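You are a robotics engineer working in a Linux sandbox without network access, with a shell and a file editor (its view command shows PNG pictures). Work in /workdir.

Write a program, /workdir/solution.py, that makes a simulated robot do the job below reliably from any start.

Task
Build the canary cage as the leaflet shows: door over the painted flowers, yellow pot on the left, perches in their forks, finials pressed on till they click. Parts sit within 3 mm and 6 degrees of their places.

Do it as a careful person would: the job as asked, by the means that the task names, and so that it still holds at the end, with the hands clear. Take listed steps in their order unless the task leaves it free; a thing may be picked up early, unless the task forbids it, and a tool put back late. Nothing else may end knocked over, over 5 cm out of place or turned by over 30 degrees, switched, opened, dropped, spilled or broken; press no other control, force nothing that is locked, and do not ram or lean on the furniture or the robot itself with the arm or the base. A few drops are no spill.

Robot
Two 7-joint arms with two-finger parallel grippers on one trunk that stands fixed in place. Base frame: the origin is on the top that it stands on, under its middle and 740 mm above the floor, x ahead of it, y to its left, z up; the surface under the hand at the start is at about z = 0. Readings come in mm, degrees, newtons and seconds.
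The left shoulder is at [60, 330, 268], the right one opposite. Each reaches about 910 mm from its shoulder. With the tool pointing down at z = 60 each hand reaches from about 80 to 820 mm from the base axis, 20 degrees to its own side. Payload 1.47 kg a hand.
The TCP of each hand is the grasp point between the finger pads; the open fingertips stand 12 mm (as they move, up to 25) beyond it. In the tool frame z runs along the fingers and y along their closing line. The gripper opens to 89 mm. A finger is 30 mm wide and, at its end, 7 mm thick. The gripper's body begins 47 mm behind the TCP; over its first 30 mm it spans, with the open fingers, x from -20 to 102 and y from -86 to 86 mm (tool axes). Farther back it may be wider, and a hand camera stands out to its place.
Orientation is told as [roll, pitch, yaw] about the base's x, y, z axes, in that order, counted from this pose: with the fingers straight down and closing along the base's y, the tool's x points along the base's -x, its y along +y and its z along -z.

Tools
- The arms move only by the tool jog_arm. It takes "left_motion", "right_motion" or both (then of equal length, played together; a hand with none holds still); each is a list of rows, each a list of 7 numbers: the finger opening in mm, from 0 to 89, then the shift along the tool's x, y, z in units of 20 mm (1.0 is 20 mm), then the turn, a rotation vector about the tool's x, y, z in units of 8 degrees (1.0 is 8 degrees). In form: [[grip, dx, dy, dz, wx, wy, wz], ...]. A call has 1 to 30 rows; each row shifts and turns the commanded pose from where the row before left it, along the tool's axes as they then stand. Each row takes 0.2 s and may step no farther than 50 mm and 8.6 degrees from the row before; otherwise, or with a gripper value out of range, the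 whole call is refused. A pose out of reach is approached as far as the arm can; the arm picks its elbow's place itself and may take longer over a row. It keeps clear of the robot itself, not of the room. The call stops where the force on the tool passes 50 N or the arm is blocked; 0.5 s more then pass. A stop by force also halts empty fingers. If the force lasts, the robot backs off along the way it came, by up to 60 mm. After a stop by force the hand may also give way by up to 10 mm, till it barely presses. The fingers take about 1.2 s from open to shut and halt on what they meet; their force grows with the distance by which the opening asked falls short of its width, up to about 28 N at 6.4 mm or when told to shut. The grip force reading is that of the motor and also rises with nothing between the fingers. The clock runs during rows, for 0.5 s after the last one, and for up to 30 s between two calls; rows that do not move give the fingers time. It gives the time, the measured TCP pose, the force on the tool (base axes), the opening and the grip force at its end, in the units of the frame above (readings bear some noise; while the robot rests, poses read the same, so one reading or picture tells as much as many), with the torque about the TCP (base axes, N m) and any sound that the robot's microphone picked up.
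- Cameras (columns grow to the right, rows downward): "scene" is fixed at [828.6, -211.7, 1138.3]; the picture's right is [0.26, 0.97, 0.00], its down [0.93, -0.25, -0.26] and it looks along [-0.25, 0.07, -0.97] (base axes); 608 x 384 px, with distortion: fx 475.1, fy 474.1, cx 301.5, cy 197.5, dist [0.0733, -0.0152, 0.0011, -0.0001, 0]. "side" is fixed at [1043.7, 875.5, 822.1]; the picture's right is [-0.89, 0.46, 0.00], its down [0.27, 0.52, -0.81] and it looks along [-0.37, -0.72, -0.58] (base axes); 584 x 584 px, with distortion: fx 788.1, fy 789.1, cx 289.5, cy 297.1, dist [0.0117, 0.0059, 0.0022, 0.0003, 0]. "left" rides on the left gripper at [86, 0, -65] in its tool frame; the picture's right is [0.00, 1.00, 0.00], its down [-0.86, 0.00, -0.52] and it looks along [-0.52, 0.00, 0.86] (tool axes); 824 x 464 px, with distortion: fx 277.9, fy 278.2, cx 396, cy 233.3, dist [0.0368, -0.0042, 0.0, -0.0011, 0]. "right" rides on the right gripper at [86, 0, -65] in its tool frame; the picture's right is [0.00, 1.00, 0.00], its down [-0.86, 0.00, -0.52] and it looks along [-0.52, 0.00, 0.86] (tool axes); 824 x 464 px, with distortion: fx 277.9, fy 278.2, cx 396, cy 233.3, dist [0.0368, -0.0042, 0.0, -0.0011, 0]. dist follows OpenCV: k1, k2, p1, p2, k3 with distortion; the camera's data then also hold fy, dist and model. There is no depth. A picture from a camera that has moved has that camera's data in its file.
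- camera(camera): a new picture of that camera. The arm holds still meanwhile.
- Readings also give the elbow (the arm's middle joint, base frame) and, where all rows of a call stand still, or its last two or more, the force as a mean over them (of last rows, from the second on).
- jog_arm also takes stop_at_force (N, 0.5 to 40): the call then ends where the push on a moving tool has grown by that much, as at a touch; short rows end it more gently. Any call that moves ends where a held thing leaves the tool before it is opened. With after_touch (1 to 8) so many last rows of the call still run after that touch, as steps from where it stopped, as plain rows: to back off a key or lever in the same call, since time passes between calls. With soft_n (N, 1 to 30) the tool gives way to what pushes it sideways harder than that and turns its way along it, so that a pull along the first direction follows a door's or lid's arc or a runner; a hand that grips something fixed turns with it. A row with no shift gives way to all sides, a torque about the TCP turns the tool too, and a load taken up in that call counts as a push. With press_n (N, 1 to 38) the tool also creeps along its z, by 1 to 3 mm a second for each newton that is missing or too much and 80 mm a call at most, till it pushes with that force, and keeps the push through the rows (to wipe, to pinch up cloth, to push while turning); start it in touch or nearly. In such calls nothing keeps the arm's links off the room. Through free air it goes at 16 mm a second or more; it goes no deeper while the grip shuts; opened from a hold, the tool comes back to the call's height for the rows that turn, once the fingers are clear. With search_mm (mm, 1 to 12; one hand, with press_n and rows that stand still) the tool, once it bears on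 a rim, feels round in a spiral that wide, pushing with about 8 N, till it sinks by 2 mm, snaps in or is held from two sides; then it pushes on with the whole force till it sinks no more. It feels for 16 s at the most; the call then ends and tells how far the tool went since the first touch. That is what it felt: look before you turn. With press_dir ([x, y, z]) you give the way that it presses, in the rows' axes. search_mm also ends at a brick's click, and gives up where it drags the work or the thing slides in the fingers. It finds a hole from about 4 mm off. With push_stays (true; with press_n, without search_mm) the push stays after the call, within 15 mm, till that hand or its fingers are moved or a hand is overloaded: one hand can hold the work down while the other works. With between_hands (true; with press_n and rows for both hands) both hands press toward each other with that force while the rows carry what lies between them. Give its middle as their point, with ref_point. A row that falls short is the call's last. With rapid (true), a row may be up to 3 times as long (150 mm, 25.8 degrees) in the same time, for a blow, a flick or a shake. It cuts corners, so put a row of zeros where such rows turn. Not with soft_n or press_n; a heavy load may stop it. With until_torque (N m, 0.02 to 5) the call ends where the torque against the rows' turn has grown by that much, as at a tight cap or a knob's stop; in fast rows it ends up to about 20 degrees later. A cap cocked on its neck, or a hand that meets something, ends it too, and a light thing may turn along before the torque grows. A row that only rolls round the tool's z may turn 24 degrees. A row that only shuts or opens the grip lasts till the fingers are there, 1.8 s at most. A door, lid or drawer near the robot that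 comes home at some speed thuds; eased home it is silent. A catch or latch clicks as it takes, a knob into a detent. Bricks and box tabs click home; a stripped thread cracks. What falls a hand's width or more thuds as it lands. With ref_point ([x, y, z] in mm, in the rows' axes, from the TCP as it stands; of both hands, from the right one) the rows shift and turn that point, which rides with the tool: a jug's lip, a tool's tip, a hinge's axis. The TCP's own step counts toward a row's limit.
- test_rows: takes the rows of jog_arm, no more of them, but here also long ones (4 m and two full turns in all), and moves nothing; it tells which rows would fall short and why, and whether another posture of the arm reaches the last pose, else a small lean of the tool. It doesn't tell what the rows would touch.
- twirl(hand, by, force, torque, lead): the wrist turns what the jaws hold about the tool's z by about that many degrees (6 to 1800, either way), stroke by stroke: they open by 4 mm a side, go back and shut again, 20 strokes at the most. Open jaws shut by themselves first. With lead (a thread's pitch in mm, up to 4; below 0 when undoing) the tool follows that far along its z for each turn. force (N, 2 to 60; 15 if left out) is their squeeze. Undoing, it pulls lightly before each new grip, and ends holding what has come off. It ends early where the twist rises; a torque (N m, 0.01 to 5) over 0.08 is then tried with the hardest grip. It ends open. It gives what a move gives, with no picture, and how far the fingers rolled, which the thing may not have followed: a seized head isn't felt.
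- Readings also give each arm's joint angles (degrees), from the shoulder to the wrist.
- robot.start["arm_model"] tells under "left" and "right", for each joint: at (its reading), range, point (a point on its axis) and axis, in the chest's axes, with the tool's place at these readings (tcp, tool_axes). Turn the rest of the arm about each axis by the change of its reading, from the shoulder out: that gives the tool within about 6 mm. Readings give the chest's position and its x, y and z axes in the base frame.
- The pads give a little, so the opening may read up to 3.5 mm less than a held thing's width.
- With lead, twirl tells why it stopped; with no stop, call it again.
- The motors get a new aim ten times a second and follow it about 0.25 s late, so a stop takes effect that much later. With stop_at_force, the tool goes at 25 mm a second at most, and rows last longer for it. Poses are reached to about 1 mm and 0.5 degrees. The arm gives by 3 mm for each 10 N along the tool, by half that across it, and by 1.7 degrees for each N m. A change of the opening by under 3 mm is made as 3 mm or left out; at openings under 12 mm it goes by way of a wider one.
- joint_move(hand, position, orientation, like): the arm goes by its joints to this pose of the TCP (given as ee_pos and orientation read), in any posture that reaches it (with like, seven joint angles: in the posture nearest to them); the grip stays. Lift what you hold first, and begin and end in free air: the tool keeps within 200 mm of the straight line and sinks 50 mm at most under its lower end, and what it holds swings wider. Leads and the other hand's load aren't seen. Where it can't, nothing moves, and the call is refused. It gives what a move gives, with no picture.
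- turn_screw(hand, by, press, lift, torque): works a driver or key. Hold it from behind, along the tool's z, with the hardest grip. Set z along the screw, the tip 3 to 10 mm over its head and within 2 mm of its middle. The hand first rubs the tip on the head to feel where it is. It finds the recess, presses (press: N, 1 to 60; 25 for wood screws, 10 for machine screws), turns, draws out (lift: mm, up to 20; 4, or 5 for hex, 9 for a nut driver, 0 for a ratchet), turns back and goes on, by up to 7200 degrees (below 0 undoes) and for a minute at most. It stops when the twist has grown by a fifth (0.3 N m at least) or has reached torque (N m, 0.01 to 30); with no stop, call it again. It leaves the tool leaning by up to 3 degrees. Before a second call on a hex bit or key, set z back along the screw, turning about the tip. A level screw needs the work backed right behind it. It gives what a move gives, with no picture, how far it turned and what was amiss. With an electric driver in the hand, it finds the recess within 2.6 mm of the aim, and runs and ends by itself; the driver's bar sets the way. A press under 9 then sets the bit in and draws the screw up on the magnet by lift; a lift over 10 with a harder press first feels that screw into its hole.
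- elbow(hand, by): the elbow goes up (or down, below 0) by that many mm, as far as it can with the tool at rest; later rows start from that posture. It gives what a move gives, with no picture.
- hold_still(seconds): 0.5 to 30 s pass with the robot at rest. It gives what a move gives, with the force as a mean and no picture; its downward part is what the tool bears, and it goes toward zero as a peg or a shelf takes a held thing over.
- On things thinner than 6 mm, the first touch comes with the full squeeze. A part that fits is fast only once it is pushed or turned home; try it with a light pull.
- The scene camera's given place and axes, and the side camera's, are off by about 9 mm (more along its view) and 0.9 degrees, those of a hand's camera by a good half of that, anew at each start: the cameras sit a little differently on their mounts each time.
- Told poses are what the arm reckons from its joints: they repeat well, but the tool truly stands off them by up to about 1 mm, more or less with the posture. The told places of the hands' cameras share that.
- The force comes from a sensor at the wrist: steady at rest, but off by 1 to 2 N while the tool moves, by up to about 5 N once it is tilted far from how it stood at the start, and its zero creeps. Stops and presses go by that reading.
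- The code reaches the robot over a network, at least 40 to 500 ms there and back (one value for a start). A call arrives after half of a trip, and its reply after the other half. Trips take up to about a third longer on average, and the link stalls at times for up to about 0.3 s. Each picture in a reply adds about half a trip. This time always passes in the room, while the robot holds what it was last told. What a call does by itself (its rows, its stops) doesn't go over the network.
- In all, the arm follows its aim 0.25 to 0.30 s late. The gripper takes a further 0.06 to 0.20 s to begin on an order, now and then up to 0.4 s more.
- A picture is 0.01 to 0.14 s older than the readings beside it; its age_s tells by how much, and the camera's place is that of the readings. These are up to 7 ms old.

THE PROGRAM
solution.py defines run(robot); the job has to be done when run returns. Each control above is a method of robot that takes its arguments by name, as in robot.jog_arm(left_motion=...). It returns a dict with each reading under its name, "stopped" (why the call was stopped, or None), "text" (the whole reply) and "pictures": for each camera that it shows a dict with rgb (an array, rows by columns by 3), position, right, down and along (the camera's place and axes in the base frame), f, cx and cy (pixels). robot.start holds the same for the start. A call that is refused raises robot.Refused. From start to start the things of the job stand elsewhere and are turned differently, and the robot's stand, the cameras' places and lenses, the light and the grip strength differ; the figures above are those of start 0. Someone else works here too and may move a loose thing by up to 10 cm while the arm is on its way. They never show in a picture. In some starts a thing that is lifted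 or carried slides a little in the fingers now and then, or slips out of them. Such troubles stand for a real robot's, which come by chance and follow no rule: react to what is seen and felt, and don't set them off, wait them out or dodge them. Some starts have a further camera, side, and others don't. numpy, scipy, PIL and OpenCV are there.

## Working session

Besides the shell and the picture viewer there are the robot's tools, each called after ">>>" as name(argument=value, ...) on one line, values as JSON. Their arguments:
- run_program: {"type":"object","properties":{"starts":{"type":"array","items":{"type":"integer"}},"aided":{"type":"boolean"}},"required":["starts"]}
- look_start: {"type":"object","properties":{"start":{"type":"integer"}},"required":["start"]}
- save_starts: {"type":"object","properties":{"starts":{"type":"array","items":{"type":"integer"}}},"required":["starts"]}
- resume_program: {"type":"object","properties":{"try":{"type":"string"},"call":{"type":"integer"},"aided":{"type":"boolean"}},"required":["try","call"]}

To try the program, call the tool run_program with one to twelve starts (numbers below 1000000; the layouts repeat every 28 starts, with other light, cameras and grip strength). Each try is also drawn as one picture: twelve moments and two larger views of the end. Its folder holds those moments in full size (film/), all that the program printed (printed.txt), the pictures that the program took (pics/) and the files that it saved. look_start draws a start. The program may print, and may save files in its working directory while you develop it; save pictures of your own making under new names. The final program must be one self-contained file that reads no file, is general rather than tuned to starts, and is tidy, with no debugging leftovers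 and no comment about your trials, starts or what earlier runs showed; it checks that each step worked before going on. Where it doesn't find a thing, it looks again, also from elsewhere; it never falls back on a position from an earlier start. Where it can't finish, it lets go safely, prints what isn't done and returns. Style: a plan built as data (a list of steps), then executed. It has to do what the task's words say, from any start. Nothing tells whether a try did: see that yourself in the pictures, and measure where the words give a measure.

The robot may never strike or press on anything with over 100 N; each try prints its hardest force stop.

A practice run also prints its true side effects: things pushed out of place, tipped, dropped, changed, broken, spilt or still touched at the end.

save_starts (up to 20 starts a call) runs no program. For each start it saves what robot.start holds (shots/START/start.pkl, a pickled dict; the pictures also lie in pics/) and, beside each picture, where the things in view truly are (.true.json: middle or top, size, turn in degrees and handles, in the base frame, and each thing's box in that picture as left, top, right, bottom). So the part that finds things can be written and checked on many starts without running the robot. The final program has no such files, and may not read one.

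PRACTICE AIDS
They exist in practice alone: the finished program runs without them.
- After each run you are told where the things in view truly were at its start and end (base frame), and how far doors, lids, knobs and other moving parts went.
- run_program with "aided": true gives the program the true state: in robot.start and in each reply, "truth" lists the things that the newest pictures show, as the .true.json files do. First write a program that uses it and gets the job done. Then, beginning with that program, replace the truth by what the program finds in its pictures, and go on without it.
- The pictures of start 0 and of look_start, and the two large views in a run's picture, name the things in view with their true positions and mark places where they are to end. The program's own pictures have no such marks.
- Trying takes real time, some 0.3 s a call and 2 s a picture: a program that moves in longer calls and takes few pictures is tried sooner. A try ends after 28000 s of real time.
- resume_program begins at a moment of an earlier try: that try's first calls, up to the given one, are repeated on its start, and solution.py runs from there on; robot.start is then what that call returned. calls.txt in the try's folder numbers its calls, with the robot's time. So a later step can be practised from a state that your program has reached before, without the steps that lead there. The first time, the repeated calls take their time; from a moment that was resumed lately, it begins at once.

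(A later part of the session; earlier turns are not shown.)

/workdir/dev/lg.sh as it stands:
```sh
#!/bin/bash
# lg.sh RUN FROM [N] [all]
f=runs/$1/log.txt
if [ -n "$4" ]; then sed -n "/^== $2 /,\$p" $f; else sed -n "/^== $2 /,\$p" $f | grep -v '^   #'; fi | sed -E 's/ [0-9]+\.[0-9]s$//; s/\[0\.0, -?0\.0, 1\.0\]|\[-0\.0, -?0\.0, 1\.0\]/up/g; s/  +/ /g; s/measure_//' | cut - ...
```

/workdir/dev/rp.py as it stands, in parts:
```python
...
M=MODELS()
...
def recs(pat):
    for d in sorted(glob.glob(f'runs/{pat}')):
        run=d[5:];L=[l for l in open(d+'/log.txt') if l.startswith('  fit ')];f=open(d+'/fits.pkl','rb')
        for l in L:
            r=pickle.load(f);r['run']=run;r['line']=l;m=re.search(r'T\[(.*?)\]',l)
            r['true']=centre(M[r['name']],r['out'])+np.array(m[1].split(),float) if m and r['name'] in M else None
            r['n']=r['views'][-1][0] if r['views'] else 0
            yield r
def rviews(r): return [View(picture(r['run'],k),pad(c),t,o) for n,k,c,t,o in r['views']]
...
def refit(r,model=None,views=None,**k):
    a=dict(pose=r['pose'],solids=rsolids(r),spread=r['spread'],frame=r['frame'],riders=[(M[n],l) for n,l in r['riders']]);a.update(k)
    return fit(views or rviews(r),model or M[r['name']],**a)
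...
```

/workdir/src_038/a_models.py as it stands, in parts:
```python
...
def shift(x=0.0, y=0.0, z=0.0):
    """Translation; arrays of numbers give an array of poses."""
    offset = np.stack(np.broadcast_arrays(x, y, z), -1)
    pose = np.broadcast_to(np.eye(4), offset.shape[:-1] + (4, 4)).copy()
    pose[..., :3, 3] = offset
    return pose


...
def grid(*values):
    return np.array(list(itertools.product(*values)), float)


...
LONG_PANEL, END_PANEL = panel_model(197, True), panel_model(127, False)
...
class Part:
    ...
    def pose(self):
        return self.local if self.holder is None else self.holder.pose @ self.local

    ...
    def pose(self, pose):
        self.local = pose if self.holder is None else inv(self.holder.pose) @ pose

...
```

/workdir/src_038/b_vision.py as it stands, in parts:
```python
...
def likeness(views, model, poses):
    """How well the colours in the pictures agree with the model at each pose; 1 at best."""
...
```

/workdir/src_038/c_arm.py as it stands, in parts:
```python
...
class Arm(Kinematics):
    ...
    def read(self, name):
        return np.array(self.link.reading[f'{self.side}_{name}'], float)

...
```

```bash
cd /workdir && cat src/a_models.py
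```

```text
"""Builds the canary cage with two arms.

The parts are found by matching their known shapes and colours to camera pictures.  The job is
a list of steps (see make_plan); each step is planned against what was seen, measured again just
before the fingers close and just before the part goes in, and checked afterwards.
Lengths are in mm, angles in degrees, and a pose is a 4 x 4 matrix in the robot's base frame.
"""
import copy
import itertools
import re
from contextlib import contextmanager, suppress
from dataclasses import dataclass, field
from functools import cache, cached_property, reduce

import cv2
import numpy as np
from scipy.ndimage import gaussian_filter
from scipy.optimize import least_squares
from scipy.spatial.transform import Rotation


class Trouble(Exception):
    """Something did not go as meant; the text says what."""


class NoWay(Trouble):
    """An arm can't get to a pose; it has not moved."""


class Lost(Trouble):
    """A thing is nowhere to be seen."""


class Slipped(Trouble):
    """The part has left the fingers."""


# ------------------------------------------------------------------------------------ geometry

X, Y, Z = 0, 1, 2
inv = np.linalg.inv


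def shift(x=0.0, y=0.0, z=0.0):
    """Translation; arrays of numbers give an array of poses."""
    offset = np.stack(np.broadcast_arrays(x, y, z), -1)
    pose = np.broadcast_to(np.eye(4), offset.shape[:-1] + (4, 4)).copy()
    pose[..., :3, 3] = offset
    return pose


def turn(axis, degrees):
    """Rotation about a coordinate axis; an array of angles gives an array of poses."""
    angle = np.radians(degrees)
    pose = np.broadcast_to(np.eye(4), np.shape(angle) + (4, 4)).copy()
    i, j = (axis + 1) % 3, (axis + 2) % 3
    pose[..., i, i] = pose[..., j, j] = np.cos(angle)
    pose[..., j, i] = np.sin(angle)
    pose[..., i, j] = -np.sin(angle)
    return pose


def flat(x, y, z=0.0, yaw=0.0):
    return shift(x, y, z) @ turn(Z, yaw)


def levelled(pose):
    """The pose on the table that is nearest to this one."""
    return flat(*pose[:2, 3], 0, np.degrees(np.arctan2(pose[Y, X], pose[X, X])))


def nudge(six):
    """The pose of a translation and a rotation vector."""
    pose = shift(*six[:3])
    pose[:3, :3] = Rotation.from_rotvec(six[3:6], degrees=True).as_matrix()
    return pose


def as_six(pose):
    return np.r_[pose[:3, 3], Rotation.from_matrix(pose[:3, :3]).as_rotvec(degrees=True)]


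def apply(pose, points):
    return points @ np.swapaxes(pose[..., :3, :3], -1, -2) + pose[..., None, :3, 3]


def norm(vectors):
    return np.linalg.norm(vectors, axis=-1)


def unit(vectors):
    return vectors / np.maximum(norm(vectors), 1e-9)[..., None]


def angle_between(a, b):
    return np.degrees(np.arccos(np.clip(np.sum(unit(a) * unit(b), -1), -1, 1)))


def grid(*values):
    return np.array(list(itertools.product(*values)), float)


@dataclass
class Solid:
    """A box, or a cylinder along its z."""
    pose: np.ndarray
    half: np.ndarray
    round: bool = False

    def moved(self, pose):
        return Solid(pose @ self.pose, self.half, self.round)

    def skin(self):
        x, y, z = self.half
        ring = circle(x, 0, count=12)[:, :3] if self.round else np.vstack(
            [corners(2 * x, 2 * y, 0), rectangle(2 * x, 2 * y, 0, spacing=12)[:, :3]])
        return apply(self.pose @ shift(z=np.linspace(-z, z, 2 + int(z / 6))), ring).reshape(-1, 3)


def box(length, width, low, high, x=0.0, y=0.0):
    return Solid(shift(x, y, (low + high) / 2), np.array([length, width, high - low]) / 2)


def cylinder(radius, low, high, x=0.0, y=0.0):
    return Solid(shift(x, y, (low + high) / 2), np.array([radius, radius, (high - low) / 2]), True)


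def slices(profile, step):
    """Cylinders that make up a surface turned about z."""
    radii, heights = np.array(profile).T
    cuts = np.linspace(heights[0], heights[-1], 2 + int(np.ptp(heights) / step))
    return [cylinder(np.interp((a + b) / 2, heights, radii), a - 0.4, b + 0.4)
            for a, b in zip(cuts, cuts[1:])]


def distance_to(solids, points):
    """Signed distance from each point to the nearest solid."""
    points = np.asarray(points, np.float32)
    nearest = np.full(points.shape[:-1], 1e4, np.float32)
    for solid in solids:
        pose = solid.pose.astype(np.float32)
        x, y, z = np.moveaxis(np.abs((points - pose[:3, 3]) @ pose[:3, :3]), -1, 0)
        a, b, c = solid.half.astype(np.float32)
        x, y = (np.hypot(x, y) - a, x - 1e4) if solid.round else (x - a, y - b)
        z = z - c
        outside = np.sqrt(np.maximum(x, 0) ** 2 + np.maximum(y, 0) ** 2 + np.maximum(z, 0) ** 2)
        nearest = np.minimum(nearest, outside + np.minimum(np.maximum(np.maximum(x, y), z), 0))
    return nearest


def hidden_by(solids, points, eye, grow=-0.55):
    """Which of the points a solid hides from the eye."""
    hidden = np.zeros(len(points), bool)
    for solid in solids:
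        start = (points - solid.pose[:3, 3]) @ solid.pose[:3, :3]
        way = (eye - points) @ solid.pose[:3, :3] + 1e-9
        half = solid.half + grow
        a, b = (-half - start) / way, (half - start) / way
        enter, leave = np.minimum(a, b).max(1), np.maximum(a, b).min(1)
        if solid.round:
            size = np.sum(way[:, :2] ** 2, 1)
            middle = -np.sum(start[:, :2] * way[:, :2], 1) / size
            spread = middle ** 2 - (np.sum(start[:, :2] ** 2, 1) - half[0] ** 2) / size
            spread = np.sqrt(np.maximum(spread, 0))
            enter, leave = np.maximum(enter, middle - spread), np.minimum(leave, middle + spread)
        hidden |= np.maximum(enter, 0) < np.minimum(leave, 1)
    return hidden


# ------------------------------------------------------------------------------------- gripper

DOWN = np.diag([-1.0, 1.0, -1.0, 1.0])      # the tool at roll, pitch and yaw 0
EYE = shift(86, 0, -65) @ turn(Y, -31.15) @ turn(Z, 90)      # a hand's camera in the tool frame


def fingertip(opening):
    """How far the fingertips stand beyond the TCP."""
    return np.sqrt(55 ** 2 - (opening / 2 - 9) ** 2) - 30.04


def gripper_spheres(opening):
    """Rows of x, y, z and radius that cover the hand; the radii include a safety margin."""
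    tip, y = fingertip(opening), opening / 2
    knuckle = 42 + 0.42 * opening, -46 - 0.2 * opening
    side = [(x, y + 3.5, tip - 3.5, 4.4) for x in (-12.5, -4, 4, 12.5)]
    side += [(x, y + 7, tip - z, 8.5) for x in (-9.5, 0, 9.5) for z in (15, 26, 37)]
    side += [(x, y + 9, tip - 52, 12) for x in (-7, 7)]
    side += [(0, (y + 9 + knuckle[0]) / 2, (tip - 50 + knuckle[1]) / 2, 14), (0, *knuckle, 17)]
    side += [(x, 40, -60, 18) for x in (-9, 25)] + [(8, 24, z, 35) for z in (-77, -110, -145)]
    middle = [(85, 0, -77, 29), (55, 0, -105, 18), (-42, 0, -97, 29), (-42, 0, -124, 29),
              (0, 0, -180, 52), (0, 0, -225, 55), (0, 0, -270, 55)]
    return np.vstack([side, np.array(side) * (1, -1, 1, 1), middle])


def finger_solids(opening):
    """What the hand's own camera sees of the fingers."""
    tip, solids = fingertip(opening), []
    for sign in (-1, 1):
        solids += [box(34, 9, tip - 45, tip + 1, y=sign * (opening / 2 + 3.5)),
                   box(34, 16, tip - 60, tip - 8, y=sign * (opening / 2 + 7)),
                   box(34, 46, tip - 90, tip - 48, y=sign * (opening / 2 + 23))]
    return solids


@dataclass
class Grasp:
    tool: np.ndarray        # the tool's pose in the part's frame
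    width: float            # of the part between the pads
    opening: float          # of the fingers on their way in and out
    cost: float = 0.0
    steady: bool = True     # good enough to fit the part into the cage with
    leeway: float = 0.0     # how much of the safety margin round the arm it may use up


def pinch(at, width, gap, *details):
    """The grasp that has its fingertips at the pose `at`."""
    return Grasp(at @ shift(z=-fingertip(width)), width, width + 2 * gap, *details)


def from_above(x, y, z, yaw, tilt=0.0):
    """Fingers down, the camera toward `yaw`; a tilt above 0 swings the camera upward."""
    return flat(x, y, z, yaw + 180) @ DOWN @ turn(Y, tilt)


# --------------------------------------------------------------------------------- part models

SOCKETS = ((-105, -70), (105, -70), (105, 70), (-105, 70))
MAT_SIZE = 340, 280
MAT_TOP, TRAY_FLOOR, BASE_TOP, POST_TOP, ROOF_TOP = 14.0, 27.5, 34.0, 175.0, 182.0
HALF_TURN = turn(Z, np.array([0, 180]))
ANY_TURN = turn(Z, np.arange(0, 360, 15))


def line(a, b, spacing=8.0):
    """Points along an edge, each followed by the edge's direction."""
    a, b = np.array(a, float), np.array(b, float)
    count = max(3, int(norm(b - a) / spacing))
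    along = (np.arange(count)[:, None] + 1) / (count + 1)
    return np.c_[a + (b - a) * along, np.tile(unit(b - a), (count, 1))]


def loop(corners, spacing=8.0):
    return np.vstack([line(a, b, spacing) for a, b in zip(corners, np.roll(corners, -1, 0))])


def corners(length, width, z, x=0.0, y=0.0):
    return np.array([(x + a * length / 2, y + b * width / 2, z)
                     for a, b in ((-1, -1), (1, -1), (1, 1), (-1, 1))])


def rectangle(length, width, z, x=0.0, y=0.0, spacing=8.0):
    return loop(corners(length, width, z, x, y), spacing)


def uprights(length, width, low, high, x=0.0, y=0.0, spacing=8.0):
    return np.vstack([line(p, p + (0, 0, high - low), spacing)
                      for p in corners(length, width, low, x, y)])


def circle(radius, z, x=0.0, y=0.0, count=24):
    a = np.arange(count) * 2 * np.pi / count
    return np.c_[x + radius * np.cos(a), y + radius * np.sin(a), z + 0 * a,
                 -np.sin(a), np.cos(a), 0 * a]


def marks(colour, weight, *groups):
    """Points that show a colour, or (with a weight below 0) that lie just beside it."""
    return colour, weight, np.vstack([points[:, :3] for points in groups])


@dataclass
class Model:
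    """Shape and looks of one kind of thing.  Its origin is the middle of its underside."""
    colours: tuple
    solids: list
    edges: list                                         # sharp edges, as from line()
    marks: list = field(default_factory=list)           # for finding it from afar
    profile: tuple = ()                                 # (r, z) points of a surface turned about z
    opaque: list = None                                 # where that differs from the solids
    plinth: int = 0                                     # so many of the solids are a mere mat
    rests: list = field(default_factory=lambda: [np.eye(4)])    # ways to lie on a level top
    grounds: tuple = (0.0, MAT_TOP)                     # heights of the tops it may lie on
    symmetry: np.ndarray = field(default_factory=lambda: np.eye(4)[None])
    flips: tuple = ()                                   # poses that look much the same, but are not
    grasps: list = field(default_factory=list)
    makeshifts: list = field(default_factory=list)      # grasps for where none of those fits
    round: bool = False
    sheet: object = None                                # of a panel: the model of it as seen edge on
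    tint: float = 0.8                                   # how much its colour counts at its edges
    faint: float = 0.0                                  # share of its edges that shade may hide
    sure: float = 0.68                                  # score from which it counts as recognised
    lift: float = 30.0                                  # rise that frees it from where it is kept
    play: tuple = (2, 0.5, 2, 0.7, 2, 0.7)              # how it may shift and turn in the fingers

    @cached_property
    def spheres(self):
        """Rows of x, y, z and radius that stand for the thing while it is carried."""
        rows = []
        for solid in self.solids:
            radius = solid.half.min()
            reach = solid.half - radius
            centres = grid(*[np.linspace(-r, r, 1 + int(np.ceil(r / 11))) for r in reach])
            grown = radius * (1.1 if solid.round else 1.3)
            rows.append(np.c_[apply(solid.pose, centres), np.full(len(centres), grown)])
        return np.vstack(rows)

    @cached_property
    def skin(self):
        """Points all over its surface."""
        return np.vstack([solid.skin() for solid in self.solids])

    @cached_property
    def middle(self):
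        return (self.spheres[:, :3].min(0) + self.spheres[:, :3].max(0)) / 2

    @cached_property
    def size(self):
        return 2 * (norm(self.spheres[:, :3] - self.middle) + self.spheres[:, 3]).max()


def base_model():
    return Model(
        ('green',), [box(250, 180, 0, 34)],
        [rectangle(250, 180, 34), rectangle(172, 102, 34), rectangle(250, 180, 0, spacing=20)]
        + [rectangle(21, 21, 34, x, y, spacing=4) for x, y in SOCKETS],
        [marks('green', 1, rectangle(230, 160, 34, spacing=20), rectangle(190, 120, 34, spacing=20)),
         marks('green', -0.7, rectangle(280, 210, 25, spacing=25)),
         marks('red', -0.7, grid((-60, 0, 60), (-35, 0, 35), [34]))],
        grounds=(0.0,), symmetry=HALF_TURN, lift=0.0,
        grasps=[pinch(from_above(x, y, 27, yaw + side), 39, 8)
                for x, y, yaw in ((0, 70.5, 0), (0, -70.5, 0), (105.5, 0, 90), (-105.5, 0, 90))
                for side in (0, 180)])


def tray_model():
    walls = [box(170, 1.5, 0, 18, y=s * 49.25) for s in (-1, 1)]
    walls += [box(1.5, 100, 0, 18, x=s * 84.25) for s in (-1, 1)]
    floor = np.vstack([grid(np.linspace(-72, 72, 9), (-36, -28, 28, 36), [6]),
                       grid((-55, -20, 0, 20, 55), (-8, 8), [6])])
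    beside = rectangle(196, 126, 10, spacing=16)
    return Model(
        ('sand', 'grey'),
        walls + [box(170, 100, 0, 3.5)] + [cylinder(21.5, 3.5, 12.3, x) for x in (-55, 55)],
        [rectangle(170, 100, 18), rectangle(167, 97, 3.5)]
        + [circle(r, 12.3, x) for x in (-55, 55) for r in (19, 21.5)],
        [marks('sand', 1, floor), marks('sand', -0.8, beside),
         marks('mat', 0.2, beside), marks('mat', -0.5, floor)],
        symmetry=HALF_TURN, lift=40.0, play=(2, 0.7, 2, 3, 2, 0.7),
        grasps=[pinch(from_above(x, -48.7, 5.5, yaw), 3, 6.5, abs(x) / 20)
                for yaw in (0, 180) for x in (0, -20, 20)],
        makeshifts=[pinch(from_above(x, -48.7, z + abs(tilt) / 4, yaw, tilt), 3, 4,
                          abs(x) / 20 + z / 2 + abs(tilt) / 10, True, 1.0)
                    for x, z, yaw, tilt in grid((0, -20, 20), (5.5, 8.5), (0, 180), (0, -12, 12))])


def roof_model():
    return Model(
        ('green', 'red'),
        [box(244, 174, 0, 7), box(180, 130, 7, 20), box(150, 108, 20, 35), box(110, 70, 35, 49),
         cylinder(13, 49, 74), box(28, 5, 74, 101)],
        [rectangle(244, 174, 7), rectangle(180, 130, 7, spacing=10)]
        + [circle(4, 7, x, y, 10) for x, y in SOCKETS],
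        [marks('red', 0.5, grid(np.linspace(-75, 75, 6), (-50, -25, 25, 50), [20])),
         marks('green', 0.5, rectangle(220, 156, 7, spacing=22)),
         marks('green', -0.4, rectangle(270, 200, 7, spacing=25))],
        opaque=[box(244, 174, 0, 7), box(150, 106, 7, 20), box(110, 72, 20, 35),
                box(80, 44, 35, 49), cylinder(13, 49, 74)],
        symmetry=HALF_TURN, lift=50.0, play=(2, 0.7, 2, 2, 3, 2),
        grasps=[pinch(from_above(0, 0, 57 + abs(tilt) / 6, yaw, tilt), 26, 9, abs(yaw) / 40)
                for yaw in (0, -25, 25) for tilt in (0, -15, 15)])


def about(height, turns):
    """Turns about a point on the z axis."""
    return shift(z=height) @ turns @ shift(z=-height)


def post_model():
    """The grooves are in the +x and +y faces."""
    groove = [line((5.4, -3.7, 165), (5.4, 3.7, 165))]
    groove += [line((5.4, y, 165), (10, y, 165)) for y in (-3.7, 3.7)]
    groove += [line((10, y, 28), (10, y, 165), 14) for y in (-3.7, 3.7)]
    rolls = turn(Z, np.arange(0, 360, 90))
    grasps = [pinch(from_above(0, 0, 152, yaw, tilt) @ shift(z=10), 20, 7, (tilt / 30) ** 2)
              for yaw, tilt in grid(range(0, 360, 90), range(-30, 31, 15))]
    grasps += [pinch(from_above(0, 0, z, yaw, tilt) @ shift(z=depth), 20, 6, 1 + abs(z - 70) / 60 - depth / 8, False)
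               for yaw, z, (tilt, depth) in itertools.product(
                   range(0, 360, 90), (25, 55, 85, 115, 145), ((90, 7), (-90, 7), (65, 1), (-65, 1), (115, 1), (-115, 1)))]
    return Model(
        ('wood',), [box(20, 20, 0, 165), cylinder(3, 165, 184)],
        [rectangle(20, 20, 165, spacing=2.5), rectangle(20, 20, 2, spacing=2.5),
         uprights(20, 20, 2, 165)] + groove + [edge[:, [1, 0, 2, 4, 3, 5]] for edge in groove],
        [marks('wood', 1, grid([0], [0], np.linspace(8, 158, 16))),
         marks('wood', -0.7, grid((-19, 19), (-19, 19), np.linspace(8, 158, 6)),
               grid([0], [0], (-10, -18)))],
        profile=((3, 166), (3, 180)), rests=[np.eye(4), shift(z=10) @ turn(Y, 90)],
        flips=(*rolls[1:], *about(82.5, turn(X, 180) @ rolls)),
        tint=0.3, sure=0.45, lift=36.0, play=(1.5, 0.4, 1.5, 0.5, 1, 0.7), grasps=grasps)


def panel_grasps(end, forks):
    """Grasps on a panel; the steady ones are on its top rail and let the camera see its foot."""
    grasps = []
    for yaw, x, depth, tilt in grid((0, 180), (0, 28, 48, 68), (19, 32), range(-40, 41, 10)):
        at = turn(Z, yaw) @ from_above(x, 0, 134, 0, tilt) @ shift(z=depth - 6)
        grasp = pinch(at, 6, 7, (tilt / 25) ** 2 + (x / 70) ** 2 + (depth - 19) / 60)
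        eye = turn(Z, yaw) @ grasp.tool @ EYE
        foot = apply(inv(eye), np.array([[end, 0, 0]]))[0]
        on_pads = x < end - 26 and depth + abs(tilt) / 2.5 < 45
        if on_pads and eye[X, 3] > end + 8 and -0.75 < foot[Y] / foot[Z] < 0.1:
            grasps.append(grasp)
    # By the faces, at any edge.
    for side, along, yaw, tilt in grid(range(0, 360, 90), np.linspace(-1, 1, 5), (0, 180), range(-50, 51, 25)):
        half, out = (70, end) if side % 180 else (end, 70)
        at = shift(z=70) @ turn(Y, side) @ from_above(along * (half - 14), 0, out - 6, yaw, tilt)
        grasp = pinch(at @ shift(z=8), 6, 4, 1 + abs(along) / 2 + abs(tilt) / 60, False)
        hand = gripper_spheres(grasp.opening)
        if np.all(distance_to([box(2 * end, 6, 0, 140)], apply(grasp.tool, hand[:, :3])) > hand[:, 3]):
            grasps.append(grasp)
    # Through the bars by a stile, or by a fork, for when it lies flat.
    for x, z, face, yaw, depth in grid((6 - end, end - 6), (37, 101), (90, -90), (90, -90), (1.5, 4.5)):
        at = shift(x, 0, z) @ turn(X, face) @ from_above(0, 0, -depth, yaw)
        grasps.append(pinch(at, 12, 1.7, 4 - depth / 2, False))
    for x, yaw in grid((-44, 44), (90, -90)) if forks else ():
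        grasps.append(pinch(shift(x, 0, 72) @ turn(X, -90) @ from_above(0, 0, 5.5, yaw), 21, 6, 1, False))
    return grasps


def panel_model(length, forks):
    """The forks stand out of the +y face."""
    end = length / 2
    frame = [box(12, 6, 0, 140, x=s * (end - 6)) for s in (-1, 1)]
    frame += [box(length, 6, z, z + 12) for z in (0, 62, 128)]
    holders = [box(21, 14, 63, 81, x, 10) for x in (-44, 44) if forks]
    edges = []
    for y in (-3, 3):
        edges += [line((12 - end, y, z), (end - 12, y, z)) for z in (0, 128, 140)]
        edges += [line((x, y, 3), (x, y, 137)) for x in (-end, end)]
    edges += [line((x, -3.5, z), (x, 3.5, z), 1.2) for x in (-end, end) for z in (2, 138)]
    edges += [line((x + side, 4, z), (x + side, 17, z), 2)
              for x, side, z in grid((-44, 44), (-10.5, 10.5), (63, 81)) if forks]
    edges += [line((x, y, z + 2), (x, y, z + 48), 12) for x, y, z in grid((12 - end, end - 12), (-3, 3), (12, 76))]
    edges += [line((12 - end, y, z), (end - 12, y, z), 16 if z < 60 else 6)
              for y, z in grid((-3, 3), (12, 62, 74))]
    rails = np.vstack([grid(np.linspace(6 - end, end - 6, 9), [0], (6, 68, 134)),
                       grid((6 - end, end - 6), [0], (21, 37, 53, 85, 101, 117))])
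    around = apply(shift(z=70) @ turn(X, 90), rectangle(length + 20, 160, 0, spacing=30)[:, :3])
    windows = grid(np.linspace(26 - end, end - 26, 5), [0], (26, 48, 90, 114))
    spins = turn(Y, np.array([0, 180] if forks else [0, 90, 180, 270]))
    feet = [line((x, y, 0), (x, y, 90), 2) for x, y in grid((-end, end), (-3, 3))]
    feet += [line((x, -3, 0), (x, 3, 0), 0.8) for x in (-end, end)]
    return Model(
        ('wood',), [box(length, 6, 0, 140)] + holders, edges,
        [marks('wood', 1, rails), marks('wood', -0.6, around, windows)]
        + [marks('green', 0.45, grid((-52, -36, 36, 52), (8, 14), (66, 78)))] * forks,
        opaque=frame + holders,
        symmetry=np.eye(4)[None] if forks else HALF_TURN,
        flips=(*about(70, spins[1:]), *about(70, spins @ turn(Z, 180))[:2 * forks]),
        sheet=Model(('wood',), [box(length, 6, 0, 140)], feet, tint=0.4),
        tint=0.3, sure=0.4, play=(1, 0.4, 0.5, 0.9, 0.2, 0.1),
        grasps=panel_grasps(end, forks))


def perch_model():
    """Its z runs along the stick, from the middle."""
    rolls = turn(Z, np.arange(0, 360, 10))
    return Model(
        ('bark',), [cylinder(6, -65, 65)], [circle(6, z, count=16) for z in (-65, 65)],
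        [marks('bark', 1, grid([0], [0], np.linspace(-60, 60, 14))),
         marks('bark', -0.7, grid([0], (-12, 12), np.linspace(-60, 60, 7)),
               grid([0], [0], (-78, -72, 72, 78)))],
        profile=((6, -65), (6, 65)),
        rests=[shift(z=6) @ turn(Y, -90)], round=True, tint=0.5, faint=0.14,
        play=(1.5, 0.4, 1, 0.5, 1, 0.5),
        symmetry=np.vstack([rolls, turn(X, 180) @ rolls]),
        grasps=[pinch(turn(Y, 90) @ from_above(0, 0, 0, 0, tilt) @ shift(z=depth), 12, 4,
                      (tilt / 20) ** 2 + (8 - depth) / 5)
                for tilt in (0, -12, 12, -24, 24) for depth in (7, 4)])


def lathe_grasps(width, length, gap, heights):
    """Grasps on a round part: end to end, or across it with the fingertips at one of the heights."""
    ends = shift(z=length / 2) @ turn(X, 90)
    grasps = [pinch(ends @ from_above(0, 0, -0.28 * width, yaw), length, gap, 2.5, False) for yaw in (0, 180)]
    for tilt, height, aside in grid(range(-60, 61, 15), heights, (-9, -4, 0, 4, 9)):
        cost = (height - heights[0]) / 10 + (aside / 14) ** 2 + abs(tilt) / 80
        if tilt or not aside:
            at = from_above(0, 0, height, 0, tilt) @ shift(x=aside)
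            grasps.append(pinch(at, width, gap, cost, abs(tilt) <= 45))
    for tilt, depth in grid((-120, -105, -90, -75, 75, 90, 105, 120), (0.22 * width, 0.3 * width)):
        at = from_above(0, 0, heights[1], 0, tilt) @ shift(z=depth)
        grasps.append(pinch(at, width, gap, 1.2 - depth / width, False))
    return grasps


def corner_grasps(width, length, heights):
    """Scanter grasps on a round part, for tight places: barely open, with any part of the pads."""
    axes = [(from_above(0, 0, height, 0, tilt), width, 0) for tilt, height in grid(range(-135, 136, 15), heights)]
    axes += [(shift(z=length / 2) @ turn(X, 90) @ from_above(0, 0, 0, yaw), length, 1) for yaw in (0, 180)]
    return [pinch(turn(Z, roll) @ at @ shift(aside, 0, depth + deeper), span, 3,
                  3 + abs(aside) / 12 - depth / 4, False, 2.0)
            for at, span, deeper in axes
            for roll, aside, depth in grid((0, 7.5), range(-12, 13, 6), (2.2, 4.5))]


def pot_model(colour):
    return Model(
        (colour,), [cylinder(18, 0, 30)], [circle(17, 0), circle(18, 30, count=40), circle(15, 30, count=40)],
        [marks(colour, 1, circle(16, 29, count=12), circle(13, 23, count=8), circle(13, 12, count=8)),
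         marks(colour, -0.6, circle(28, 15, count=12), grid([0], [0], (-14, 44)))],
        profile=((17.3, 1), (18, 30)), opaque=slices(((17, 0), (18, 30)), 8),
        rests=[np.eye(4), shift(z=18) @ turn(Y, -90), shift(z=30) @ turn(Y, 180)],
        flips=(about(15, turn(X, 180)),),
        round=True, tint=0.2, symmetry=ANY_TURN, lift=40.0, play=(1.2, 0.5, 1.2, 0.7, 1.2, 0.7),
        grasps=lathe_grasps(36, 30, 7, (12, 16, 20)), makeshifts=corner_grasps(36, 30, (10, 20)))


def finial_model():
    profile = (8.7, 0), (8.4, 14), (6, 18.3), (7.3, 21.5), (0.6, 29)
    return Model(
        ('white',), [cylinder(9, 0, 17), cylinder(6, 17, 28)], [circle(4, 0, count=12)],
        [marks('white', 1, grid((-4, 4), (-4, 4), (3, 8, 13)), grid([0], [0], (19, 23))),
         marks('white', -0.8, circle(15, 8, count=10), circle(12, 24, count=6),
               grid([0], [0], (-8, 36)))],
        profile=profile, opaque=slices(profile, 1.5),
        rests=[np.eye(4), shift(z=9) @ turn(Y, -90)], round=True, symmetry=ANY_TURN, lift=40.0,
        flips=(about(13, turn(X, 180)),), faint=0.14, play=(0.8, 0.4, 0.8, 1, 0.8, 0.7),
        grasps=lathe_grasps(18, 29, 5, (3, 6, 9)), makeshifts=corner_grasps(18, 29, (5, 11)))


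def fingers_model():
    """The outlines of the wide open fingertips, in the tool frame."""
    edges = [line((13.1, s * 47, 12), (13.1, s * 52, 12), 0.5) for s in (-1, 1)]
    edges += [line((-6, s * 44.95, 11), (11, s * 44.95, 11), 1.5) for s in (-1, 1)]
    return Model(('black',), [], edges)


FINGERS = fingers_model()
POST, PERCH, FINIAL = post_model(), perch_model(), finial_model()
LONG_PANEL, END_PANEL = panel_model(197, True), panel_model(127, False)

# The kit board: a mat with racks that keep the wooden parts.
RACKED = (
    [(f'post {i + 1}', POST, flat(25 - 55 * i, 118, MAT_TOP, 90)) for i in range(4)]
    + [('back panel', LONG_PANEL, flat(-50, -40, MAT_TOP, -90)),
       ('end panel 1', END_PANEL, flat(-148, -5, MAT_TOP, 90)),
       ('end panel 2', END_PANEL, flat(-100, -5, MAT_TOP, 90)),
       ('door panel', LONG_PANEL, flat(5, -40, MAT_TOP, 90))]
    + [(f'perch {i + 1}', PERCH, flat(55 + 43 * i, -70, 28, 90) @ turn(Y, -90)) for i in range(2)])


def board_model():
    racks = [(201, 36, 34, -57.5, 118), (23, 138, 28, -148, -5), (23, 138, 28, -100, -5),
             (23, 208, 28, -50, -40), (23, 208, 28, 5, -40)]
    cradles = [box(21, 8, MAT_TOP, 28, x, -70 + y) for x in (55, 98) for y in (-45, 45)]
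    bare = np.vstack([grid((120, 140, 160), np.linspace(-140, 140, 8), [MAT_TOP]),
                      grid((-160, -120, -80), (-140, -100), [MAT_TOP])])
    return Model(
        ('mat', 'wood'),
        [box(340, 300, 0, MAT_TOP)] + [box(a, b, MAT_TOP, z, x, y) for a, b, z, x, y in racks]
        + cradles,
        [rectangle(340, 300, MAT_TOP)] + [rectangle(*rack, spacing=12) for rack in racks],
        [marks('mat', 0.6, bare), marks('mat', -0.6, rectangle(366, 326, 7, spacing=30)),
         marks('wood', 0.4, *[rectangle(a - 8, b - 8, z, x, y, 40) for a, b, z, x, y in racks])],
        tint=0.5, plinth=1, grounds=(0.0,))


def mat_model():
    """The mat on which roof, tray and finials are laid out."""
    top = grid(np.linspace(-160, 160, 12), np.linspace(-130, 130, 10), [12])
    return Model(
        ('mat',), [box(*MAT_SIZE, 0, MAT_TOP)], [rectangle(*MAT_SIZE, MAT_TOP)],
        [marks('mat', 2.5, top), marks('table', -0.6, top, rectangle(325, 265, 12, spacing=12)),
         marks('mat', -1, rectangle(366, 306, 7, spacing=20))],
        grounds=(0.0,), symmetry=HALF_TURN)


def leaflet_model():
    """A sloping sheet on a flat foot; it may also have tipped over backward."""
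    slope = shift(z=3.5) @ turn(X, 61.2)
    columns, rows = np.array([-153, -51, 51, 153]), np.array([45, 132, 218])
    margins = np.vstack([grid(np.r_[columns - 46, 204], range(12, 290, 30), [0]),
                         grid(columns, (6, 96, 185, 292), [0])])
    return Model(
        ('paper',), [box(430, 309, -12, 4, y=151.5).moved(slope), box(430, 200, -4, 6, y=96)],
        [loop(apply(slope, corners(421, 303, 0, y=151.5)), 12), rectangle(421, 189, 3, y=94.5, spacing=12)],
        [marks('paper', 0.6, apply(slope, margins)),
         marks('paper', -0.3, apply(slope, grid(columns, rows, [0]))),
         marks('paper', -0.6, apply(slope, rectangle(456, 335, 0, y=151.5, spacing=30)[:, :3])),
         marks('red', 0.2, apply(slope, grid((128, 140, 166, 178), (30, 45, 60), [0])))],
        opaque=[box(421, 303, -2, 0, y=151.5).moved(slope), box(421, 189, 0, 3, y=94.5)],
        rests=[np.eye(4), shift(z=203) @ turn(X, -103)], grounds=(0.0,), tint=0.3)


class Part:
    """One thing in the room.  It rides on its holder: another part, an arm or nothing."""

    def __init__(self, name, model):
        self.name, self.model = name, model
        self.holder = self.local = None
        self.trace = None       # once it is lost: the pose that it last had

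    @property
    def known(self):
        return self.local is not None

    @property
    def pose(self):
        return self.local if self.holder is None else self.holder.pose @ self.local

    @pose.setter
    def pose(self, pose):
        self.local = pose if self.holder is None else inv(self.holder.pose) @ pose

    def put(self, pose, holder=None):
        self.holder = holder
        self.pose = pose

    def lose(self):
        if self.known:
            self.trace = self.pose
        self.holder = self.local = None

    @property
    def middle(self):
        return apply(self.pose, self.model.middle[None])[0]

    @property
    def bottom(self):
        return apply(self.pose, self.model.skin)[:, Z].min()

    def solids(self, opaque=False):
        pose = self.pose
        return [s.moved(pose) for s in (opaque and self.model.opaque or self.model.solids)]
```

```bash
cd /workdir && cat > dev/t70.py <<'E'
exec(open('/workdir/dev/rp.py').read())
M['door panel']=LONG_PANEL
import time
for r in recs('038_start92'):
    if r['name']=='board' and len(r['views'])==2:
        v=rviews(r);print(r['line'][:150])
        for x,y in grid((0,-11,11),(0,-11,11)):
            f=refit(r,views=v,pose=r['pose']@shift(x,y));print(x,y,'%.2f %.2f'%(f.support,likeness(v,M['board'],f.pose)),f.pose[:3,3])
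E
python dev/t70.py; W=200 dev/lg.sh 038_start109 17 70
```

```text
  fit survey<<module> board pics[61, 65] sup 0.33 n1968 d[-3.7 -3.5  0.6 -0.  -0.1  0.3] -> (580.4 154.2 0.6|1.9|[-0.0, 0.0, 1.0]) 1.0s 

0.0 0.0 0.33 0.66 [580.45 154.4    0.62]
0.0 -11.0 0.54 0.79 [580.59 141.78   0.93]
0.0 11.0 0.31 0.68 [580.54 165.95   0.86]
-11.0 0.0 0.33 0.66 [580.28 154.46   0.49]
-11.0 -11.0 0.54 0.79 [580.53 141.78   0.96]
-11.0 11.0 0.31 0.68 [580.25 167.97   0.76]
11.0 0.0 0.17 0.40 [594.81 157.99  -0.86]
11.0 -11.0 0.54 0.79 [580.62 141.79   0.92]
11.0 11.0 0.31 0.68 [580.3  168.09   0.75]
  fit find_again<fit_part board pics[296, 299] sup 0.39 n2148 d[ 0.6 -1.3  1.  -0.1  0.2 -0.7] -> (580.1 155.6 1.0|2.0|[0.0, 0.0, 1.0]) 1.4s 

0.0 0.0 0.39 0.70 [580.15 155.49   0.93]
0.0 -11.0 0.61 0.92 [580.77 142.54   0.72]
0.0 11.0 0.37 0.68 [579.99 162.84   0.89]
-11.0 0.0 0.39 0.70 [580.1  155.48   0.93]
-11.0 -11.0 0.61 0.92 [580.77 142.56   0.71]
-11.0 11.0 0.34 0.65 [579.85 168.6    0.86]
11.0 0.0 0.39 0.70 [580.17 155.61   1.06]
11.0 -11.0 0.61 0.91 [580.78 142.54   0.71]
11.0 11.0 0.34 0.65 [579.9  168.55   0.84]
== 17 door panel fitted call 581 real 1546
 LEG door panel right final c3.5 at[-28. 0. 145.6] z[0.0, 0.0, -1.0] (579.5 110.9 14.4|94.1|up)>(525.9 -128.3 34.3|-156.5|up)
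 > take
 fit look_again<seize back panel pics[585] sup 0.64 n182 d[-2.2 -2.2 -0.1 -0.6 -1.1 0.1] -> (581.8 108.8 14.4|94.1|[-0.01, -0.02, 1.0]) 0.1s 
 fit look_again<seize back panel pics[590] sup 0.60 n178 d[ 1.4 -1. 0.5 -0.3 -0.7 -0.1] -> (582.8 110.3 14.9|94.1|[-0.01, -0.03, 1.0]) 0.1s 
 > put
 > aim
 fit load1<seen foot pics[598] sup 0.46 n29 d[-2. -0.2 -0. -0.1 -0.1 -0. ] -> (496.8 -140.7 232.1|-156.7|up) 0.1s 
 fit cage<aim base pics[598] sup 0.55 n374 d[-0.3 1. 1.2 -0.1 -0.1 -0. ] -> (553.4 -191.6 1.2|-156.6|up) 0.3s 
 > look_across
 fit look_across<aim base pics[602] sup 0.41 n373 d[-1.9 1.3 -0.8 -0. 0.1 -0.2] -> (551.4 -190.3 -0.8|-156.8|up) 0.4s 
 fit look_across<g back panel pics[602] sup 0.43 n252 d[-4.3 0.3 0.7 0.4 0.8 0.4] -> (496.1 -140.0 231.0|-157.1|[-0.01, -0.01, 1.0]) 0.1s 
 fit look_across<g back panel pics[602] sup 0.44 n256 d[-4.3 -0.1 0.8 0.3 0.7 0.2] -> (495.9 -140.0 230.9|-156.9|[-0.01, -0.01, 1.0]) 0.1s 
 fit look_across<g back panel pics[602] sup 0.44 n256 d[-4.3 0.1 0.8 0.4 0.7 0.3] -> (496.0 -140.0 230.9|-157.0|[-0.01, -0.01, 1.0]) 0.1s 
 fit look_across<aim base pics[605] sup 0.43 n380 d[-2.3 1.4 -0.4 -0.3 0.1 -0.3] -> (551.0 -190.3 -0.4|-156.9|up) 0.4s 
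 fit look_across<g back panel pics[605] sup 0.41 n242 d[-4.6 0.5 -1.1 -0.1 0.9 -0.1] -> (495.8 -139.1 231.2|-156.9|[-0.01, -0.0, 1.0]) 0.1s 
 fit look_across<g back panel pics[605] sup 0.39 n242 d[-4.8 0.8 -1.4 0.2 1. -0.2] -> (495.7 -138.8 231.4|-156.8|[-0.01, -0.01, 1.0]) 0.1s 
 fit look_across<g back panel pics[605] sup 0.41 n241 d[ 3.2 0.7 -1. 0.1 -1.9 -0.2] -> (495.7 -138.9 231.3|-156.7|[-0.01, -0.01, 1.0]) 0.1s 
 fit look_across<aim base pics[609] sup 0.49 n327 d[-1.8 1.8 -0.4 -0. 0.2 -0.3] -> (551.5 -189.8 -0.4|-156.8|up) 0.3s 
 fit look_across<g back panel pics[609] sup 0.44 n260 d[-4.8 0.5 -0.9 0. 0.7 -0.2] -> (495.7 -139.8 231.3|-156.8|[-0.0, -0.01, 1.0]) 0.1s 
 fit look_across<g back panel pics[609] sup 0.44 n260 d[-4.8 0.6 -0.8 0. 0.7 -0.2] -> (495.7 -139.8 231.2|-156.8|[-0.0, -0.01, 1.0]) 0.1s 
 fit look_across<g back panel pics[609] sup 0.44 n260 d[-4.8 0.6 -0.9 -0. 0.7 -0.2] -> (495.7 -139.8 231.3|-156.8|[-0.0, -0.01, 1.0]) 0.1s 
 !! Trouble it is not to be seen how the door panel sits in the fingers
 > recover
 > put
 > aim
 fit load1<seen foot pics[617] sup 0.40 n29 d[-0.6 -0.5 -0. 0.4 0. -0. ] -> (583.4 108.7 79.1|93.9|[-0.01, -0.02, 1.0]) 0.1s 
 > look_across
 fit look_across<g back panel pics[621] sup 0.47 n236 d[-5.1 1.1 0.7 -0.3 1. -0.1] -> (580.0 110.9 77.8|94.0|up) 0.1s 
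 fit look_across<g back panel pics[621] sup 0.46 n238 d[-5.1 1.1 0.7 -0.3 1. -0.1] -> (580.0 111.0 77.8|93.9|up) 0.1s 
 fit look_across<g back panel pics[621] sup 0.46 n238 d[-1.3 1.1 0.6 -0.3 1. 0. ] -> (580.0 111.0 77.8|93.9|up) 0.1s 
 fit load1<seen foot pics[626] sup 0.38 n35 d[ 2.5 -0.4 0.1 0.6 0.2 -0. ] -> (584.1 105.7 48.9|94.0|[-0.02, -0.02, 1.0]) 0.1s 
 < aim True
 > lower
 < lower False
 > aim
 fit load1<seen foot pics[659] sup 0.47 n35 d[ 2.1 -0.6 0.1 0.1 0.3 -0. ] -> (581.1 108.2 80.0|93.9|[0.01, -0.01, 1.0]) 0.1s 
 > look_across
 fit look_across<g back panel pics[663] sup 0.50 n245 d[-0.1 1.1 0.5 -0.3 0.4 0.3] -> (578.7 109.9 79.4|93.5|[0.01, -0.01, 1.0]) 0.1s 
 fit look_across<g back panel pics[663] sup 0.50 n243 d[-0.1 1.1 0.5 -0.3 0.4 0.3] -> (578.7 109.9 79.4|93.5|[0.01, -0.01, 1.0]) 0.1s 
 fit look_across<g back panel pics[663] sup 0.50 n244 d[-4.1 1.1 0.6 -0.2 0.4 0.3] -> (578.7 109.9 79.4|93.5|[0.01, -0.01, 1.0]) 0.1s 
 fit load1<seen foot pics[668] sup 0.31 n37 d[ 2.4 -0.5 0.1 0.3 0.3 -0. ] -> (582.5 105.0 49.7|93.9|[-0.01, -0.01, 1.0]) 0.1s 
 < aim True
 > lower
 < lower False
 > aim
 fit load1<seen foot pics[701] sup 0.42 n37 d[ 2.4 -0.3 0.1 0.3 0.2 -0. ] -> (583.6 105.6 80.0|93.9|[-0.01, -0.02, 1.0]) 0.1s 
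 > look_across
 fit look_across<g back panel pics[705] sup 0.44 n229 d[-0.2 1. -0.5 -0.5 0.4 0.2] -> (580.6 107.7 80.2|93.7|[-0.0, -0.01, 1.0]) 0.1s 
 fit look_across<g back panel pics[705] sup 0.44 n228 d[-0.2 1. -0.5 -0.5 0.4 0.2] -> (580.6 107.7 80.2|93.7|[-0.0, -0.01, 1.0]) 0.1s 
 fit look_across<g back panel pics[705] sup 0.44 n231 d[-0.1 1.1 -0.2 -0.5 0.3 0.2] -> (580.5 107.7 80.2|93.7|[-0.0, -0.01, 1.0]) 0.1s 
 fit look_across<g back panel pics[708] sup 0.49 n237 d[ 1.1 0.4 -0.4 -0.1 0.1 -0.7] -> (581.6 107.0 80.2|94.6|[-0.01, -0.02, 1.0]) 0.2s 
 fit look_across<g back panel pics[708] sup 0.50 n234 d[ 1.1 0.4 -0.4 -0.1 0.2 -0.7] -> (581.6 107.0 80.2|94.6|[-0.01, -0.02, 1.0]) 0.2s 
 fit look_across<g back panel pics[708] sup 0.50 n236 d[-3.1 0.4 -3.8 -0.1 3.1 -0.7] -> (581.7 107.0 80.2|94.6|[-0.01, -0.02, 1.0]) 0.1s 
 fit load1<seen foot pics[713] sup 0.36 n36 d[ 1.5 -0.1 0. 0.3 0.1 -0. ] -> (584.2 107.3 50.4|93.9|[-0.02, -0.02, 1.0]) 0.1s 
 < aim True
 > lower
 fit load1<lower foot pics[727] sup 0.54 n30 d[-0.1 -0.3 0. -0. 0. -0. ] -> (581.0 108.8 14.8|94.0|[-0.0, -0.01, 1.0]) 0.1s 
 < lower True
 > locate
 recognise back panel pics[736, 740, 744] r60 0.70/0.53/666(579.2 109.9 13.4|94.1|up) 0.70/0.52/663(579.3 109.9 13.4|94.1|up) 0.63/0.53/662(579.3 110.0 13.2|94.1|up)
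 LEG door panel right final c3.4 at[-28. 0. 145.6] z[0.0, 0.0, -1.0] (579.2 109.9 13.4|94.1|up)>(525.5 -127.3 35.1|-156.6|up)
 > take
 fit look_again<seize back panel pics[751] sup 0.53 n190 d[ 3.5 -3.1 0.2 -0.1 -0.9 -0.1] -> (583.9 106.7 13.7|94.0|[-0.02, 0.0, 1.0]) 0.1s 
 fit look_again<seize back panel pics[756] sup 0.56 n179 d[ 0.3 0.3 0.1 0. -0.2 -0. ] -> (584.4 107.0 13.8|94.0|[-0.02, 0.0, 1.0]) 0.1s 
 > put
 > aim
 fit load1<seen foot pics[764] sup 0.51 n28 d[-2.4 -0.2 -0. -0. -0.3 -0. ] -> (495.5 -139.7 233.4|-156.7|up) 0.1s 
 fit cage<aim base pics[764] sup 0.53 n399 d[-0.5 -0.3 0.9 -0.2 0.1 -0. ] -> (552.9 -192.0 0.9|-156.6|up) 0.3s 
 > look_across
```

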